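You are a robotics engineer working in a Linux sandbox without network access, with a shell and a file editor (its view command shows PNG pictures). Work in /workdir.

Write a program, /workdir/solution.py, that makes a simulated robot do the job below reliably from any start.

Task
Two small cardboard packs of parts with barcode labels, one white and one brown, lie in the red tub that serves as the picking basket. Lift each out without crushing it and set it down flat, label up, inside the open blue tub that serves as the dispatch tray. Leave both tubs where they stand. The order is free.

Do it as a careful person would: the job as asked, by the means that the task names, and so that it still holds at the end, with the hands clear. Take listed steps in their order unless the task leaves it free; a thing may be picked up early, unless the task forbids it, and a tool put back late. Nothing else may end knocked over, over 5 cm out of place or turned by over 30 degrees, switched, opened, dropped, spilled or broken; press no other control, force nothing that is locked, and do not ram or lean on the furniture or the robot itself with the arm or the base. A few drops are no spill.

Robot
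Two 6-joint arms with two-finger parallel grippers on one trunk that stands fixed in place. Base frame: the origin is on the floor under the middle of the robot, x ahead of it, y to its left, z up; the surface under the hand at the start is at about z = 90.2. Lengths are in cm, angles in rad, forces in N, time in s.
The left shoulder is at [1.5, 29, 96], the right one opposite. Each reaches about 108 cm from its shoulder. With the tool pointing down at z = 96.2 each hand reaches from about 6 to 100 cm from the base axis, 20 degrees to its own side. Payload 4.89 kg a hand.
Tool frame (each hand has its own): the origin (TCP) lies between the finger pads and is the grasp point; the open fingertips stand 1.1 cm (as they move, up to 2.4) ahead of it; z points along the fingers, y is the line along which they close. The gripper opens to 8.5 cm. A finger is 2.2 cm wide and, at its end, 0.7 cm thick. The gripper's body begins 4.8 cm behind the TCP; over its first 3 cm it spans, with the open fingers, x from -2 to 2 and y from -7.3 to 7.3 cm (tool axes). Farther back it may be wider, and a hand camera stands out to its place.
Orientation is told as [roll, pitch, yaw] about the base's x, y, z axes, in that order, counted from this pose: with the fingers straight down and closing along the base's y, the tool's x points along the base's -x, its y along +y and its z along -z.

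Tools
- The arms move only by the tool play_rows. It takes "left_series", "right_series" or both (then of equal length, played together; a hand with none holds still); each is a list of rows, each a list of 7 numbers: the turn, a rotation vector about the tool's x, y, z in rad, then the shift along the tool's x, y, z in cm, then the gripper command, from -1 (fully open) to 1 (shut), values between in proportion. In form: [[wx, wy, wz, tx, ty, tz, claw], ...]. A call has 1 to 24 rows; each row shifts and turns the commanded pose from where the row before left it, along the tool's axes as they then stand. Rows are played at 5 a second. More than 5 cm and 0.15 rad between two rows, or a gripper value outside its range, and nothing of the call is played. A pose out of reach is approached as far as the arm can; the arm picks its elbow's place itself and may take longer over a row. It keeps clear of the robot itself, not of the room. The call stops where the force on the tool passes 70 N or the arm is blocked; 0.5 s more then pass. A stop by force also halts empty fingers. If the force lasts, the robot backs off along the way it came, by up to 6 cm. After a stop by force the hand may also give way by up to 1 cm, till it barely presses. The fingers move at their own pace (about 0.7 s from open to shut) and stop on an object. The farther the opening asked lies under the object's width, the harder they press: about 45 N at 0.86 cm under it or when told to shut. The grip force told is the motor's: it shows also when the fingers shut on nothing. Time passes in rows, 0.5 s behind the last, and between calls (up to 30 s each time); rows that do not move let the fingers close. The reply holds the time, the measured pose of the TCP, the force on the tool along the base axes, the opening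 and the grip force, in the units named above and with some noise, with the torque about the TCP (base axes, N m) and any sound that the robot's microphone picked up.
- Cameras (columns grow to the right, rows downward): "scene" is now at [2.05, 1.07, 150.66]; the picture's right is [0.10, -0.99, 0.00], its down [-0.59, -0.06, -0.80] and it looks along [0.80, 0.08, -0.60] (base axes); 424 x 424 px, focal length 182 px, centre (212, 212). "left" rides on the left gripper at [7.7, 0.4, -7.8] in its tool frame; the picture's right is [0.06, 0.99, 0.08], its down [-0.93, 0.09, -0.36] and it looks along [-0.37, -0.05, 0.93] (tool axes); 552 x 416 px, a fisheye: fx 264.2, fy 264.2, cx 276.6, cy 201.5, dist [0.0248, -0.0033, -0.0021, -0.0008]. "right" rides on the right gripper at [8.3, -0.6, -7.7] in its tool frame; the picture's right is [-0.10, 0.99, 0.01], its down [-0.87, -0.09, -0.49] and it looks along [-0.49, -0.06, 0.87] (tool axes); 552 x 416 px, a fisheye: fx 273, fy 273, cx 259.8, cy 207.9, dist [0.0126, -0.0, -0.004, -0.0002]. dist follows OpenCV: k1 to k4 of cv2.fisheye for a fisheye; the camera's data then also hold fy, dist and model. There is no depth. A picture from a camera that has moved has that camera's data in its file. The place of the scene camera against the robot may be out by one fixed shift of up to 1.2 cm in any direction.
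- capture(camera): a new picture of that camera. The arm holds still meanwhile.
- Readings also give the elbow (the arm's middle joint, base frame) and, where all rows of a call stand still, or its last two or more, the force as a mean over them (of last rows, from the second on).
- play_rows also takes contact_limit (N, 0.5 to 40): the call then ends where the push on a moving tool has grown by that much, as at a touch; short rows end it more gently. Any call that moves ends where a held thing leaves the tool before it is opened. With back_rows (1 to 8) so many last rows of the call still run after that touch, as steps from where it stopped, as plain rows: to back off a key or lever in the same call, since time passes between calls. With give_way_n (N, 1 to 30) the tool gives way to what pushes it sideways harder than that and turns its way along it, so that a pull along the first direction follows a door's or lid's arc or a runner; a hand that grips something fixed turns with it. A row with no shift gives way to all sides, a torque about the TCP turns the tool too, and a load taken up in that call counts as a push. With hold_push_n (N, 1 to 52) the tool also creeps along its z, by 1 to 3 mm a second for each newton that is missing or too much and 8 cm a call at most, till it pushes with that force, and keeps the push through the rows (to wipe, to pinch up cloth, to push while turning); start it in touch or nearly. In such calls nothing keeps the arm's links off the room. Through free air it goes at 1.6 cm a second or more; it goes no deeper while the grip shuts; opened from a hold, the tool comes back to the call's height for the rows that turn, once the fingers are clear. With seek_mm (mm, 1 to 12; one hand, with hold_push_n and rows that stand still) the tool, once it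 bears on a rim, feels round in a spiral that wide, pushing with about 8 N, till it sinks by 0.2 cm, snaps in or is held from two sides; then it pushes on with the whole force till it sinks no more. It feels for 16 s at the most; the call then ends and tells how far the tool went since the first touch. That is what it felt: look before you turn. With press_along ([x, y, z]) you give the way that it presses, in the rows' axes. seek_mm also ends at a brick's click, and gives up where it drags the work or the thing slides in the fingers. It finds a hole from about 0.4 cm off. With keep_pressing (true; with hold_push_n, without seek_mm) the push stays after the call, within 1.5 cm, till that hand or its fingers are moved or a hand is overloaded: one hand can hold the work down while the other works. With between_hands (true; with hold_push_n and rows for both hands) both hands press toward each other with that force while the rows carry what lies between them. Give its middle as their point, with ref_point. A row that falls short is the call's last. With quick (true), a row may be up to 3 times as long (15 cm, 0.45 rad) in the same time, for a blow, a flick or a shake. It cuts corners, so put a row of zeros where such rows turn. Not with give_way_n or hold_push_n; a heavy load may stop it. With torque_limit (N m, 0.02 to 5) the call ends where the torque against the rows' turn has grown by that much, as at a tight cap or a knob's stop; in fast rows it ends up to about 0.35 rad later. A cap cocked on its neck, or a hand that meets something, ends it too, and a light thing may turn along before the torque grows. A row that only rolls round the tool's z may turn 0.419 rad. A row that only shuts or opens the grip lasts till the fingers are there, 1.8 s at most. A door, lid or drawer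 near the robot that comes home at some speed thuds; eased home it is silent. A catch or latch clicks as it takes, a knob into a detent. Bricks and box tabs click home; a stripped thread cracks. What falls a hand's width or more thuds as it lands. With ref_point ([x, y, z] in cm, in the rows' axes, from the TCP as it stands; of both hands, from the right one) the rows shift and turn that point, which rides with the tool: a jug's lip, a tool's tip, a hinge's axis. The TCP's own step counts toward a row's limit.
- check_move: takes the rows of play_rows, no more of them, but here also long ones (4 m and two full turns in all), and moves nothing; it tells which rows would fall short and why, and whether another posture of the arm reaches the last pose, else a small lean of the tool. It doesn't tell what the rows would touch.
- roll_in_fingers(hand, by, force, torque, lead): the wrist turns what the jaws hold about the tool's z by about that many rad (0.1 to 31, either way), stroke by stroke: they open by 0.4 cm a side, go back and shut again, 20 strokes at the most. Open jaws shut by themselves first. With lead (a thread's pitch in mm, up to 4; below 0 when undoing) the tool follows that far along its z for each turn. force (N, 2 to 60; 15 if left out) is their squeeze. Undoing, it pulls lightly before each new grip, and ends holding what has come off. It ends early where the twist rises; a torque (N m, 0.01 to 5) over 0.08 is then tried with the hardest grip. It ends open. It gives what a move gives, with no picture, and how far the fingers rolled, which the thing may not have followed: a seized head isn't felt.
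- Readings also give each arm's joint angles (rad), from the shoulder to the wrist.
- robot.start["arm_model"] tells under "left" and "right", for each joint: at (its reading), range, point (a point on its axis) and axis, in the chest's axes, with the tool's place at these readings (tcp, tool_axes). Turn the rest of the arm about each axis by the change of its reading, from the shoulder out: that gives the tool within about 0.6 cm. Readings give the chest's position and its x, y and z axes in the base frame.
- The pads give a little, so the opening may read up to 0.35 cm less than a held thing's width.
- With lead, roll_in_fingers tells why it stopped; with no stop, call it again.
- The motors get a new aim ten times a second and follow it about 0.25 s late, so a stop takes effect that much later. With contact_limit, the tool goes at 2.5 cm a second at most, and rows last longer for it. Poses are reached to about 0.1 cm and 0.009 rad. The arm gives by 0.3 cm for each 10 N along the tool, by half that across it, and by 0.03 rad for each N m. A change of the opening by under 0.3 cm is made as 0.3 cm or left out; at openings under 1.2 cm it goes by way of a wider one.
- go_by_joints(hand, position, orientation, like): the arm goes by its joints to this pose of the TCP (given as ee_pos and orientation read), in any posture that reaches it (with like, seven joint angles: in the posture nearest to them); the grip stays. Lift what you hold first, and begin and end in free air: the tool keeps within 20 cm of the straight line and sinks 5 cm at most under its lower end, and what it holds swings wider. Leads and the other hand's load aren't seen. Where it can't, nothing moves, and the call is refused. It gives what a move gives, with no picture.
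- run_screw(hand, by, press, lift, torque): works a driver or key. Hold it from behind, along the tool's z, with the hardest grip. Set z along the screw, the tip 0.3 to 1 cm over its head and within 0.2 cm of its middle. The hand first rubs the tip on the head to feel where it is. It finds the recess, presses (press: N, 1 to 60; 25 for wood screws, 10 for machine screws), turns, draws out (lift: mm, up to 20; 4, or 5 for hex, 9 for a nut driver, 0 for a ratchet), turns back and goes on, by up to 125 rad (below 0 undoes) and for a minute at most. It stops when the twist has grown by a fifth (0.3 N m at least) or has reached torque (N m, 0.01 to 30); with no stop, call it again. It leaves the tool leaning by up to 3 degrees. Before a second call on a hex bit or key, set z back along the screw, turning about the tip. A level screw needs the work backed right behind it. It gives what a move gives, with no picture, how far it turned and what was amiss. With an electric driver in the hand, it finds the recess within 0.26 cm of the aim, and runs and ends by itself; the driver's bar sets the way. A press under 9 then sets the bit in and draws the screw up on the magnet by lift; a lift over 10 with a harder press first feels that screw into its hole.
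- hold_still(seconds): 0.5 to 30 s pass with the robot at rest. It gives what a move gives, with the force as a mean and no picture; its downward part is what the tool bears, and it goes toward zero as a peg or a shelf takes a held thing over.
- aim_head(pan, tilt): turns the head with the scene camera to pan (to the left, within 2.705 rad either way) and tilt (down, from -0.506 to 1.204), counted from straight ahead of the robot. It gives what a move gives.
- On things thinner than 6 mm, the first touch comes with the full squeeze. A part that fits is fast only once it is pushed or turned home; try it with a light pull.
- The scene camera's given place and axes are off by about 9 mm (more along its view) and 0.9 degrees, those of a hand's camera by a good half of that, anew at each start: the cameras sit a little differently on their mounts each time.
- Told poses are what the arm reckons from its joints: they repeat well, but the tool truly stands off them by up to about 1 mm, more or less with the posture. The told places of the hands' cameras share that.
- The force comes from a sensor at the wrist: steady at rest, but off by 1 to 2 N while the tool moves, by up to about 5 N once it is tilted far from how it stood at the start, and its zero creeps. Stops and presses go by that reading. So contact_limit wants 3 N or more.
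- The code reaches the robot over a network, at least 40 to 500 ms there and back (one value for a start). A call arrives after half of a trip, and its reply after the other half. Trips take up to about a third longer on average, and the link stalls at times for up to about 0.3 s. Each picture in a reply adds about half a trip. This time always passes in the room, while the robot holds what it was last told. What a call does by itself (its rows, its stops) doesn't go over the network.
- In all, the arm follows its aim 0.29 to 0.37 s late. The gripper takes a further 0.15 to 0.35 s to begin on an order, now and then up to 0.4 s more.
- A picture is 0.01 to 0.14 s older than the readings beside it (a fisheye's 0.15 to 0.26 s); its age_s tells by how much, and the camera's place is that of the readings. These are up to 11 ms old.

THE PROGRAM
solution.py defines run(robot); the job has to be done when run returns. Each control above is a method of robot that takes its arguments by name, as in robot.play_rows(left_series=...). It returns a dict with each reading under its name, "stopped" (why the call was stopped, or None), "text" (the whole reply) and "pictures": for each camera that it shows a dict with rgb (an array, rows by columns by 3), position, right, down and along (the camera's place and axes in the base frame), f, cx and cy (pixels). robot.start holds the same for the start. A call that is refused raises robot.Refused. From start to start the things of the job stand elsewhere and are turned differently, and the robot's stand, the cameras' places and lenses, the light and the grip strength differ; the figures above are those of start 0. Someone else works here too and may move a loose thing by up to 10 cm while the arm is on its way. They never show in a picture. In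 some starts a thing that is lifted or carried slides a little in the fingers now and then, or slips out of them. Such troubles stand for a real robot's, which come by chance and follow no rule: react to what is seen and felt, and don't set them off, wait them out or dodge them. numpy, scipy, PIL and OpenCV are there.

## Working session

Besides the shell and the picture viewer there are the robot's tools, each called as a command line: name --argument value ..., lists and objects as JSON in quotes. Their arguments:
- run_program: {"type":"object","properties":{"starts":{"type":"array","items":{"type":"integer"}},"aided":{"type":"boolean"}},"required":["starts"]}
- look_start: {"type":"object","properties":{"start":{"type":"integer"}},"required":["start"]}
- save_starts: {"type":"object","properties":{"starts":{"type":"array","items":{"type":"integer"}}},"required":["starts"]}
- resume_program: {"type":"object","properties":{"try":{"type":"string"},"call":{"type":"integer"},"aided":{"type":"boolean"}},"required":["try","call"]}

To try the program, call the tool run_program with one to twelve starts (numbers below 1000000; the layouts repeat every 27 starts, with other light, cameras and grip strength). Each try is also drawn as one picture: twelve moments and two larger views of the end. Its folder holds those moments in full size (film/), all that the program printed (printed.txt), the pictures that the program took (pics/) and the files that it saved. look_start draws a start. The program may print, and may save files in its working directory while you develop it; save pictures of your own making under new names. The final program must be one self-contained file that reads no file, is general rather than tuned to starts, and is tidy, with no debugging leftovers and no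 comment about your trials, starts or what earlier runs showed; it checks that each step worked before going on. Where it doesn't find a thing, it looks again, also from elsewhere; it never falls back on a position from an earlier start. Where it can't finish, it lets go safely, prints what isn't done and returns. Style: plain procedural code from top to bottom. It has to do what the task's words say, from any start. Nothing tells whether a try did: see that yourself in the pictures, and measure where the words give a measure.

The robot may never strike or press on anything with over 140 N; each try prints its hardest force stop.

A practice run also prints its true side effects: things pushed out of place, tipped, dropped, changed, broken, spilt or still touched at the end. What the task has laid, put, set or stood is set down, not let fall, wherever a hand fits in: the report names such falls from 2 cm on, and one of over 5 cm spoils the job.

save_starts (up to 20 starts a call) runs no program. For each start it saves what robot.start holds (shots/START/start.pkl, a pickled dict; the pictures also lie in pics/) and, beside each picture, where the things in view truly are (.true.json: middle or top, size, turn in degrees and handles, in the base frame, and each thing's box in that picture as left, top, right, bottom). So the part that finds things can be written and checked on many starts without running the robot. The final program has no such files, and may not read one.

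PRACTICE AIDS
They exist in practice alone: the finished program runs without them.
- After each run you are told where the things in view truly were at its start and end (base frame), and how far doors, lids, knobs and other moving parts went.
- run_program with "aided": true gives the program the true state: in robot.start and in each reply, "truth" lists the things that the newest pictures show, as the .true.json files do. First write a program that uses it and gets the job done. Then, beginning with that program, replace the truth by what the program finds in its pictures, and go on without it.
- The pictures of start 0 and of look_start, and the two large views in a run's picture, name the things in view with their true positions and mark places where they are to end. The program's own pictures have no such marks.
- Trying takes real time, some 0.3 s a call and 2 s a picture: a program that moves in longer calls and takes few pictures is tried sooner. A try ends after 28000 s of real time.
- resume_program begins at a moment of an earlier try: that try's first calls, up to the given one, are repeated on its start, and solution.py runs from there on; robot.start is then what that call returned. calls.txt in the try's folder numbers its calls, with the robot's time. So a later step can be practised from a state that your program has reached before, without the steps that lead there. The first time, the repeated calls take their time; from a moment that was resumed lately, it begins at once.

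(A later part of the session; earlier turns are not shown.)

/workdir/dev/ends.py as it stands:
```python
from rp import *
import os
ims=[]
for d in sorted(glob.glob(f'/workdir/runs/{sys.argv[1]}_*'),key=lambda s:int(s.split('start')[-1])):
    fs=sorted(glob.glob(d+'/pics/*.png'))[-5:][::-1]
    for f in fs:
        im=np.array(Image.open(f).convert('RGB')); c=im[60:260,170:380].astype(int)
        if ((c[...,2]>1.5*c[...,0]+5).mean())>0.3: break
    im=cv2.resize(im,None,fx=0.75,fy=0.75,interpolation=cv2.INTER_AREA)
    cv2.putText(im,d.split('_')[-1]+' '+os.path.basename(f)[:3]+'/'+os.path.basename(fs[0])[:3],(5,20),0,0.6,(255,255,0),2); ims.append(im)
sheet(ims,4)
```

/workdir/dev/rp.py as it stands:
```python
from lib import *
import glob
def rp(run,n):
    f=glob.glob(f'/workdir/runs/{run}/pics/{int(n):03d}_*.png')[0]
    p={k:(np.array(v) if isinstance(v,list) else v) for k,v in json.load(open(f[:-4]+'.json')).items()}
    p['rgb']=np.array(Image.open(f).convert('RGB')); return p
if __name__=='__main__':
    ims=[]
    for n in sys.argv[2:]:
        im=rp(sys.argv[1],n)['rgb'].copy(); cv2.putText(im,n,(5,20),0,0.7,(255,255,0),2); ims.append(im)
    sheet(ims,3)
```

View /workdir/pics/m.png

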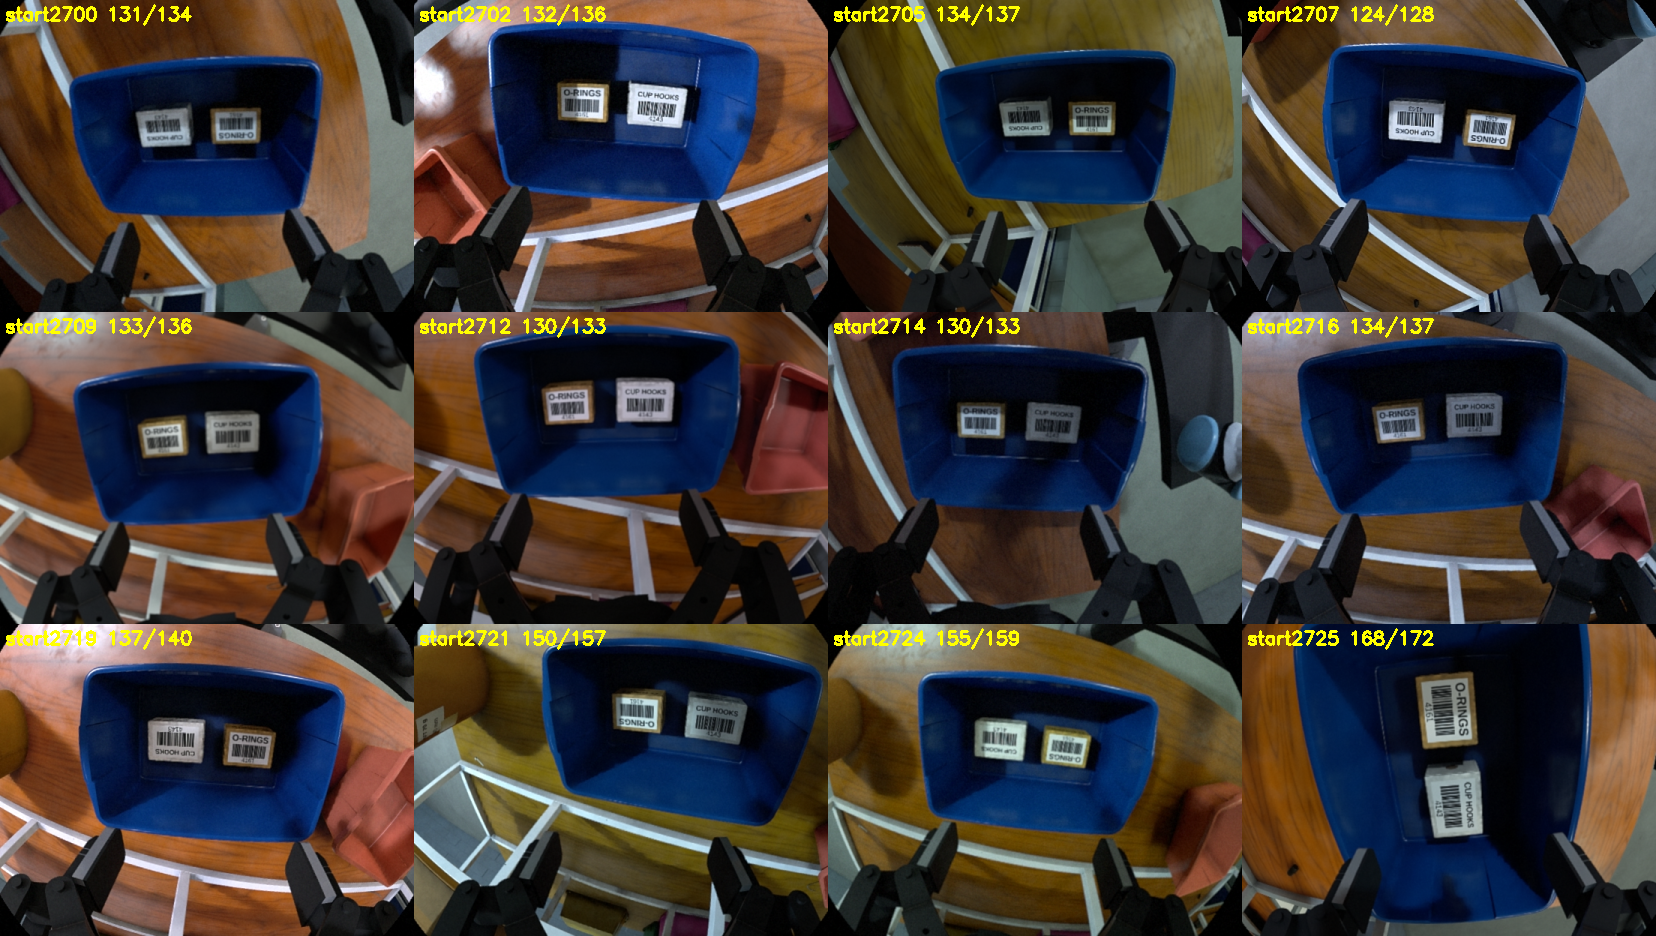

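run_program --starts '[27001,27003,27004,27006,27008,27010,27011,27013]'

```text
start 27001: the program ran to its end; ended at 262 s after 141 calls; force stops 0; side effects: none; picture: runs/033_start27001/film.png
truly, at the start (base frame, cm): o-rings box middle [64.8, 42.1, 93.0], turned 112.0 degrees; tub blue top [52.5, -6.5, 90.5], turned 105.0 degrees; cup hooks box middle [60.4, 53.3, 92.7], turned 112.0 degrees; storage tub middle [62.4, 48.1, 97.2], turned 112.0 degrees; storage tub middle [52.3, -6.0, 97.2], turned 105.0 degrees
truly, at the end (base frame, cm): o-rings box middle [54.1, -12.3, 93.0], turned 104.0 degrees; cup hooks box middle [51.2, -0.8, 92.7], turned 104.0 degrees; storage tub middle [62.4, 48.1, 97.2], turned 112.0 degrees; kraft paper roll middle [56.2, -64.0, 102.2], turned 94.0 degrees

start 27003: the program ran to its end; ended at 219 s after 107 calls; force stops 0; side effects: none; picture: runs/033_start27003/film.png
truly, at the start (base frame, cm): o-rings box middle [51.3, -4.9, 92.0], turned 100.0 degrees; tub blue top [42.3, 65.5, 89.5], turned 156.0 degrees; cup hooks box middle [49.2, 6.9, 91.8], turned 100.0 degrees; storage tub middle [41.8, 65.7, 96.3], turned 156.0 degrees; storage tub middle [50.2, 1.5, 96.3], turned 100.0 degrees; twine offcut middle [84.5, 49.3, 89.4]
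truly, at the end (base frame, cm): o-rings box middle [47.7, 63.1, 92.0], turned 156.0 degrees; storage tub middle [50.1, 1.5, 96.3], turned 100.0 degrees; kraft paper roll middle [63.5, -49.2, 101.2], turned 122.0 degrees

start 27004: the program ran to its end; ended at 208 s after 116 calls; force stops 0; side effects: none; picture: runs/033_start27004/film.png
truly, at the start (base frame, cm): o-rings box middle [61.0, -22.8, 93.1], turned 104.0 degrees; tub blue top [53.2, 42.8, 90.6], turned 124.0 degrees; cup hooks box middle [58.2, -11.2, 92.9], turned 104.0 degrees; storage tub middle [52.9, 43.3, 97.4], turned 124.0 degrees; storage tub middle [59.5, -16.5, 97.4], turned 104.0 degrees
truly, at the end (base frame, cm): o-rings box middle [56.5, 38.0, 93.1], turned 124.0 degrees; cup hooks box middle [50.1, 47.6, 92.9], turned 124.0 degrees; storage tub middle [59.5, -16.5, 97.4], turned 104.0 degrees; kraft paper roll middle [66.8, -66.8, 102.3], turned 128.0 degrees

start 27006: the program ran to its end; ended at 248 s after 132 calls; force stops 0; side effects: none; picture: runs/033_start27006/film.png
truly, at the start (base frame, cm): o-rings box middle [47.6, -31.6, 92.3], turned 78.0 degrees; tub blue top [48.2, 8.7, 89.8], turned 21.0 degrees; cup hooks box middle [50.0, -19.9, 92.1], turned 78.0 degrees; storage tub middle [48.7, 8.9, 96.6], turned 21.0 degrees; storage tub middle [48.9, -25.3, 96.6], turned 78.0 degrees; kraft paper roll middle [52.7, -78.6, 101.5], turned 131.0 degrees
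truly, at the end (base frame, cm): o-rings box middle [53.9, 10.8, 92.3], turned -160.0 degrees; tub blue top [48.2, 8.7, 89.8], turned 21.0 degrees; cup hooks box middle [42.4, 6.5, 92.1], turned -160.0 degrees; storage tub middle [48.9, -25.3, 96.6], turned 78.0 degrees; storage tub middle [48.7, 8.9, 96.6], turned 21.0 degrees

start 27008: the program ran to its end; ended at 237 s after 106 calls; force stops 0; side effects: none; picture: runs/033_start27008/film.png
truly, at the start (base frame, cm): o-rings box middle [53.8, 43.7, 92.8], turned -33.0 degrees; tub blue top [60.8, -25.2, 90.3], turned -79.0 degrees; cup hooks box middle [63.9, 37.2, 92.5], turned -33.0 degrees; storage tub middle [59.3, 40.2, 97.0], turned -33.0 degrees; storage tub middle [60.9, -25.7, 97.0], turned -79.0 degrees
truly, at the end (base frame, cm): o-rings box middle [62.0, -30.9, 92.8], turned 101.0 degrees; cup hooks box middle [59.8, -19.4, 92.5], turned 101.0 degrees; storage tub middle [59.3, 40.2, 97.0], turned -33.0 degrees

start 27010: the program ran to its end; ended at 212 s after 118 calls; force stops 0; side effects: none; picture: runs/033_start27010/film.png
truly, at the start (base frame, cm): o-rings box middle [50.3, -22.7, 93.5], turned 103.0 degrees; tub blue top [58.3, 48.3, 91.0], turned 107.0 degrees; cup hooks box middle [47.6, -11.0, 93.3], turned 103.0 degrees; storage tub middle [58.2, 48.8, 97.8], turned 107.0 degrees; storage tub middle [48.9, -16.3, 97.8], turned 103.0 degrees
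truly, at the end (base frame, cm): cup hooks box middle [56.8, 53.9, 93.3], turned 107.0 degrees; storage tub middle [48.9, -16.3, 97.8], turned 103.0 degrees; kraft paper roll middle [49.7, -75.9, 102.7], turned 45.0 degrees

start 27011: the program ran to its end; ended at 236 s after 109 calls; force stops 0; side effects: none; picture: runs/033_start27011/film.png
truly, at the start (base frame, cm): o-rings box middle [50.8, 48.6, 92.6], turned -80.0 degrees; tub blue top [57.4, 2.9, 90.1], turned 88.0 degrees; cup hooks box middle [52.9, 36.8, 92.4], turned -80.0 degrees; storage tub middle [52.0, 42.2, 96.9], turned -80.0 degrees; storage tub middle [57.5, 3.4, 96.9], turned 88.0 degrees
truly, at the end (base frame, cm): o-rings box middle [57.3, -3.0, 92.6], turned 88.0 degrees; tub blue top [57.4, 2.9, 90.1], turned 88.0 degrees; cup hooks box middle [57.7, 8.8, 92.4], turned 88.0 degrees; storage tub middle [52.0, 42.2, 96.9], turned -80.0 degrees; kraft paper roll middle [64.7, -57.0, 101.8], turned 136.0 degrees

start 27013: the program ran to its end; ended at 220 s after 108 calls; force stops 0; side effects: none; picture: runs/033_start27013/film.png
truly, at the start (base frame, cm): o-rings box middle [55.5, -2.4, 92.1], turned 95.0 degrees; tub blue top [51.1, 52.0, 89.6], turned 4.0 degrees; cup hooks box middle [54.4, 9.5, 91.8], turned 95.0 degrees; storage tub middle [51.6, 52.0, 96.3], turned 4.0 degrees; storage tub middle [54.9, 4.0, 96.3], turned 95.0 degrees
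truly, at the end (base frame, cm): o-rings box middle [44.9, 51.7, 92.1], turned 4.0 degrees; cup hooks box middle [56.9, 52.5, 91.8], turned 4.0 degrees; storage tub middle [54.9, 4.0, 96.3], turned 95.0 degrees; kraft paper roll middle [51.6, -59.3, 101.3], turned 35.0 degrees
```

run_program --starts '[540015,540017,540018,540020,540022,540023,540026]'

```text
start 540015: the program ran to its end; ended at 215 s after 119 calls; force stops 0; side effects: none; picture: runs/034_start540015/film.png
truly, at the start (base frame, cm): o-rings box middle [56.7, -4.3, 93.3], turned 100.0 degrees; tub blue top [55.3, 46.5, 90.8], turned -108.0 degrees; cup hooks box middle [54.6, 7.6, 93.0], turned 100.0 degrees; storage tub middle [55.1, 46.0, 97.5], turned -108.0 degrees; storage tub middle [55.6, 2.1, 97.5], turned 100.0 degrees; twine offcut middle [88.3, 52.7, 90.7]
truly, at the end (base frame, cm): o-rings box middle [53.6, 40.4, 93.3], turned 73.0 degrees; cup hooks box middle [57.2, 52.2, 93.0], turned 73.0 degrees; storage tub middle [55.5, 2.1, 97.5], turned 100.0 degrees; kraft paper roll middle [64.6, -51.3, 102.5], turned 59.0 degrees

start 540017: the program ran to its end; ended at 244 s after 129 calls; force stops 0; side effects: none; picture: runs/034_start540017/film.png
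truly, at the start (base frame, cm): o-rings box middle [57.4, -8.0, 93.6], turned 81.0 degrees; cup hooks box middle [59.2, 3.9, 93.4], turned 81.0 degrees; storage tub middle [58.4, -1.5, 97.9], turned 81.0 degrees; storage tub middle [51.0, 63.8, 97.9], turned 132.0 degrees
truly, at the end (base frame, cm): o-rings box middle [55.9, 58.8, 93.6], turned 131.0 degrees; cup hooks box middle [47.7, 67.9, 93.4], turned 132.0 degrees; storage tub middle [58.4, -1.5, 97.9], turned 81.0 degrees; kraft paper roll middle [68.3, -60.3, 102.8], turned 77.0 degrees

start 540018: the program ran to its end; ended at 214 s after 109 calls; force stops 0; side effects: none; picture: runs/034_start540018/film.png
truly, at the start (base frame, cm): o-rings box middle [45.8, -7.1, 92.3], turned 73.0 degrees; tub blue top [41.8, 52.7, 89.8], turned -122.0 degrees; cup hooks box middle [49.4, 4.4, 92.1], turned 73.0 degrees; storage tub middle [47.8, -0.9, 96.6], turned 73.0 degrees; storage tub middle [41.5, 52.3, 96.6], turned -122.0 degrees; twine offcut middle [84.8, 45.1, 89.7]
truly, at the end (base frame, cm): o-rings box middle [45.1, 57.9, 92.3], turned -121.0 degrees; cup hooks box middle [39.0, 47.8, 92.1], turned -122.0 degrees; storage tub middle [47.8, -0.9, 96.6], turned 73.0 degrees; kraft paper roll middle [50.2, -49.0, 101.5], turned 92.0 degrees

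start 540020: the program ran to its end; ended at 236 s after 126 calls; force stops 0; side effects: none; picture: runs/034_start540020/film.png
truly, at the start (base frame, cm): o-rings box middle [56.5, 46.6, 92.8], turned -28.0 degrees; cup hooks box middle [67.1, 40.9, 92.6], turned -28.0 degrees; storage tub middle [62.2, 43.5, 97.1], turned -28.0 degrees; storage tub middle [69.3, -6.8, 97.1], turned -69.0 degrees; twine offcut middle [90.3, 55.6, 90.2]
truly, at the end (base frame, cm): o-rings box middle [71.2, -11.7, 92.8], turned -69.0 degrees; cup hooks box middle [67.0, -1.0, 92.6], turned 111.0 degrees; storage tub middle [62.2, 43.5, 97.1], turned -28.0 degrees; twine offcut middle [90.3, 55.6, 90.2]

start 540022: the program ran to its end; ended at 210 s after 113 calls; force stops 0; side effects: none; picture: runs/034_start540022/film.png
truly, at the start (base frame, cm): o-rings box middle [45.4, 51.4, 93.4], turned -10.0 degrees; tub blue top [51.8, -12.6, 90.9], turned 109.0 degrees; cup hooks box middle [57.2, 49.4, 93.1], turned -10.0 degrees; storage tub middle [51.8, 50.4, 97.6], turned -10.0 degrees; storage tub middle [51.7, -12.1, 97.6], turned 109.0 degrees
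truly, at the end (base frame, cm): o-rings box middle [53.9, -18.4, 93.4], turned -71.0 degrees; cup hooks box middle [50.0, -7.2, 93.1], turned 109.0 degrees; storage tub middle [51.8, 50.4, 97.6], turned -10.0 degrees; kraft paper roll middle [58.5, -69.4, 102.6], turned 84.0 degrees

start 540023: the program ran to its end; ended at 172 s after 103 calls; force stops 0; side effects: none; picture: runs/034_start540023/film.png
truly, at the start (base frame, cm): o-rings box middle [70.2, 10.4, 92.4], turned 139.0 degrees; tub blue top [61.8, -23.9, 89.9], turned 83.0 degrees; cup hooks box middle [61.0, 18.2, 92.2], turned 139.0 degrees; storage tub middle [61.9, -23.4, 96.7], turned 83.0 degrees; storage tub middle [65.2, 14.7, 96.7], turned 139.0 degrees
truly, at the end (base frame, cm): o-rings box middle [61.3, -30.1, 92.4], turned 83.0 degrees; tub blue top [61.8, -23.9, 89.9], turned 83.0 degrees; cup hooks box middle [62.8, -18.1, 92.2], turned 83.0 degrees; storage tub middle [65.2, 14.7, 96.7], turned 139.0 degrees; storage tub middle [61.9, -23.4, 96.7], turned 83.0 degrees

start 540026: the program ran to its end; ended at 233 s after 109 calls; force stops 0; side effects: none; picture: runs/034_start540026/film.png
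truly, at the start (base frame, cm): o-rings box middle [50.9, -25.5, 92.5], turned 104.0 degrees; tub blue top [52.7, 26.4, 90.0], turned 169.0 degrees; cup hooks box middle [47.9, -13.8, 92.2], turned 104.0 degrees; storage tub middle [49.3, -19.2, 96.7], turned 104.0 degrees; storage tub middle [52.2, 26.4, 96.7], turned 169.0 degrees; kraft paper roll middle [61.2, -71.8, 101.7], turned 117.0 degrees
truly, at the end (base frame, cm): cup hooks box middle [58.5, 25.2, 92.2], turned -10.0 degrees; storage tub middle [49.3, -19.2, 96.7], turned 104.0 degrees; kraft paper roll middle [61.2, -71.8, 101.7], turned 117.0 degrees
```

```bash
cd /workdir/dev && python3 ends.py '03[34]'; echo "printed:"; cat ../runs/03[34]_*/printed.txt; md5sum ../solution.py ../runs/034_start540026/solution.py ../runs/032_start2700/solution.py; grep -n "#" ../solution.py
```

```text
printed:
bf8f009bd1685fa5c5cdf06ca9a09d3e  ../solution.py
bf8f009bd1685fa5c5cdf06ca9a09d3e  ../runs/034_start540026/solution.py
bf8f009bd1685fa5c5cdf06ca9a09d3e  ../runs/032_start2700/solution.py
8:# Lengths are in cm, angles in rad, forces in N.
37:# Where to look for a missing pack: the share of the way from the red tub to the blue, the hand's turn and its height.
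40:# Ways to get a finger in between a pack and a wall: the hand's roll, the fingertip's distance from the pack,
41:# its depth under the pack's top, and how much nearer than usual it may come to the wall.
```

View /workdir/pics/m.png

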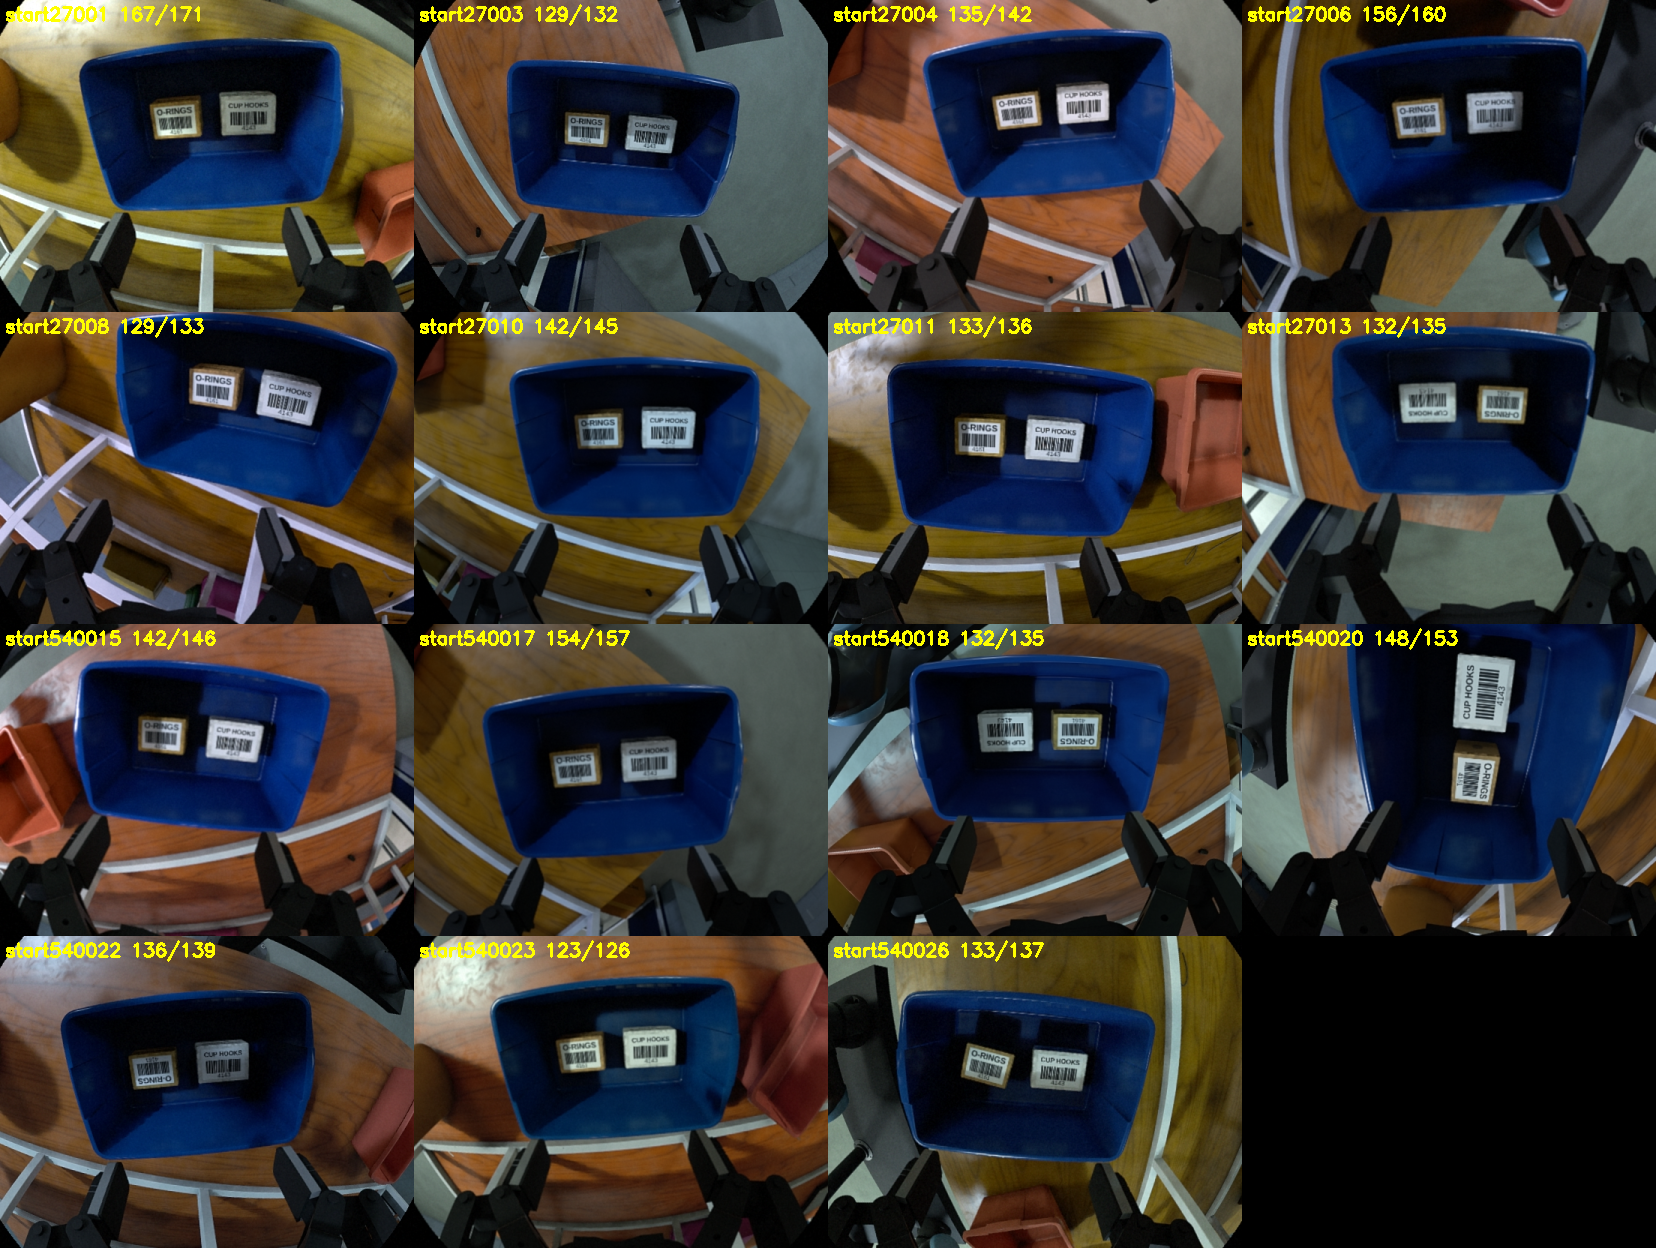

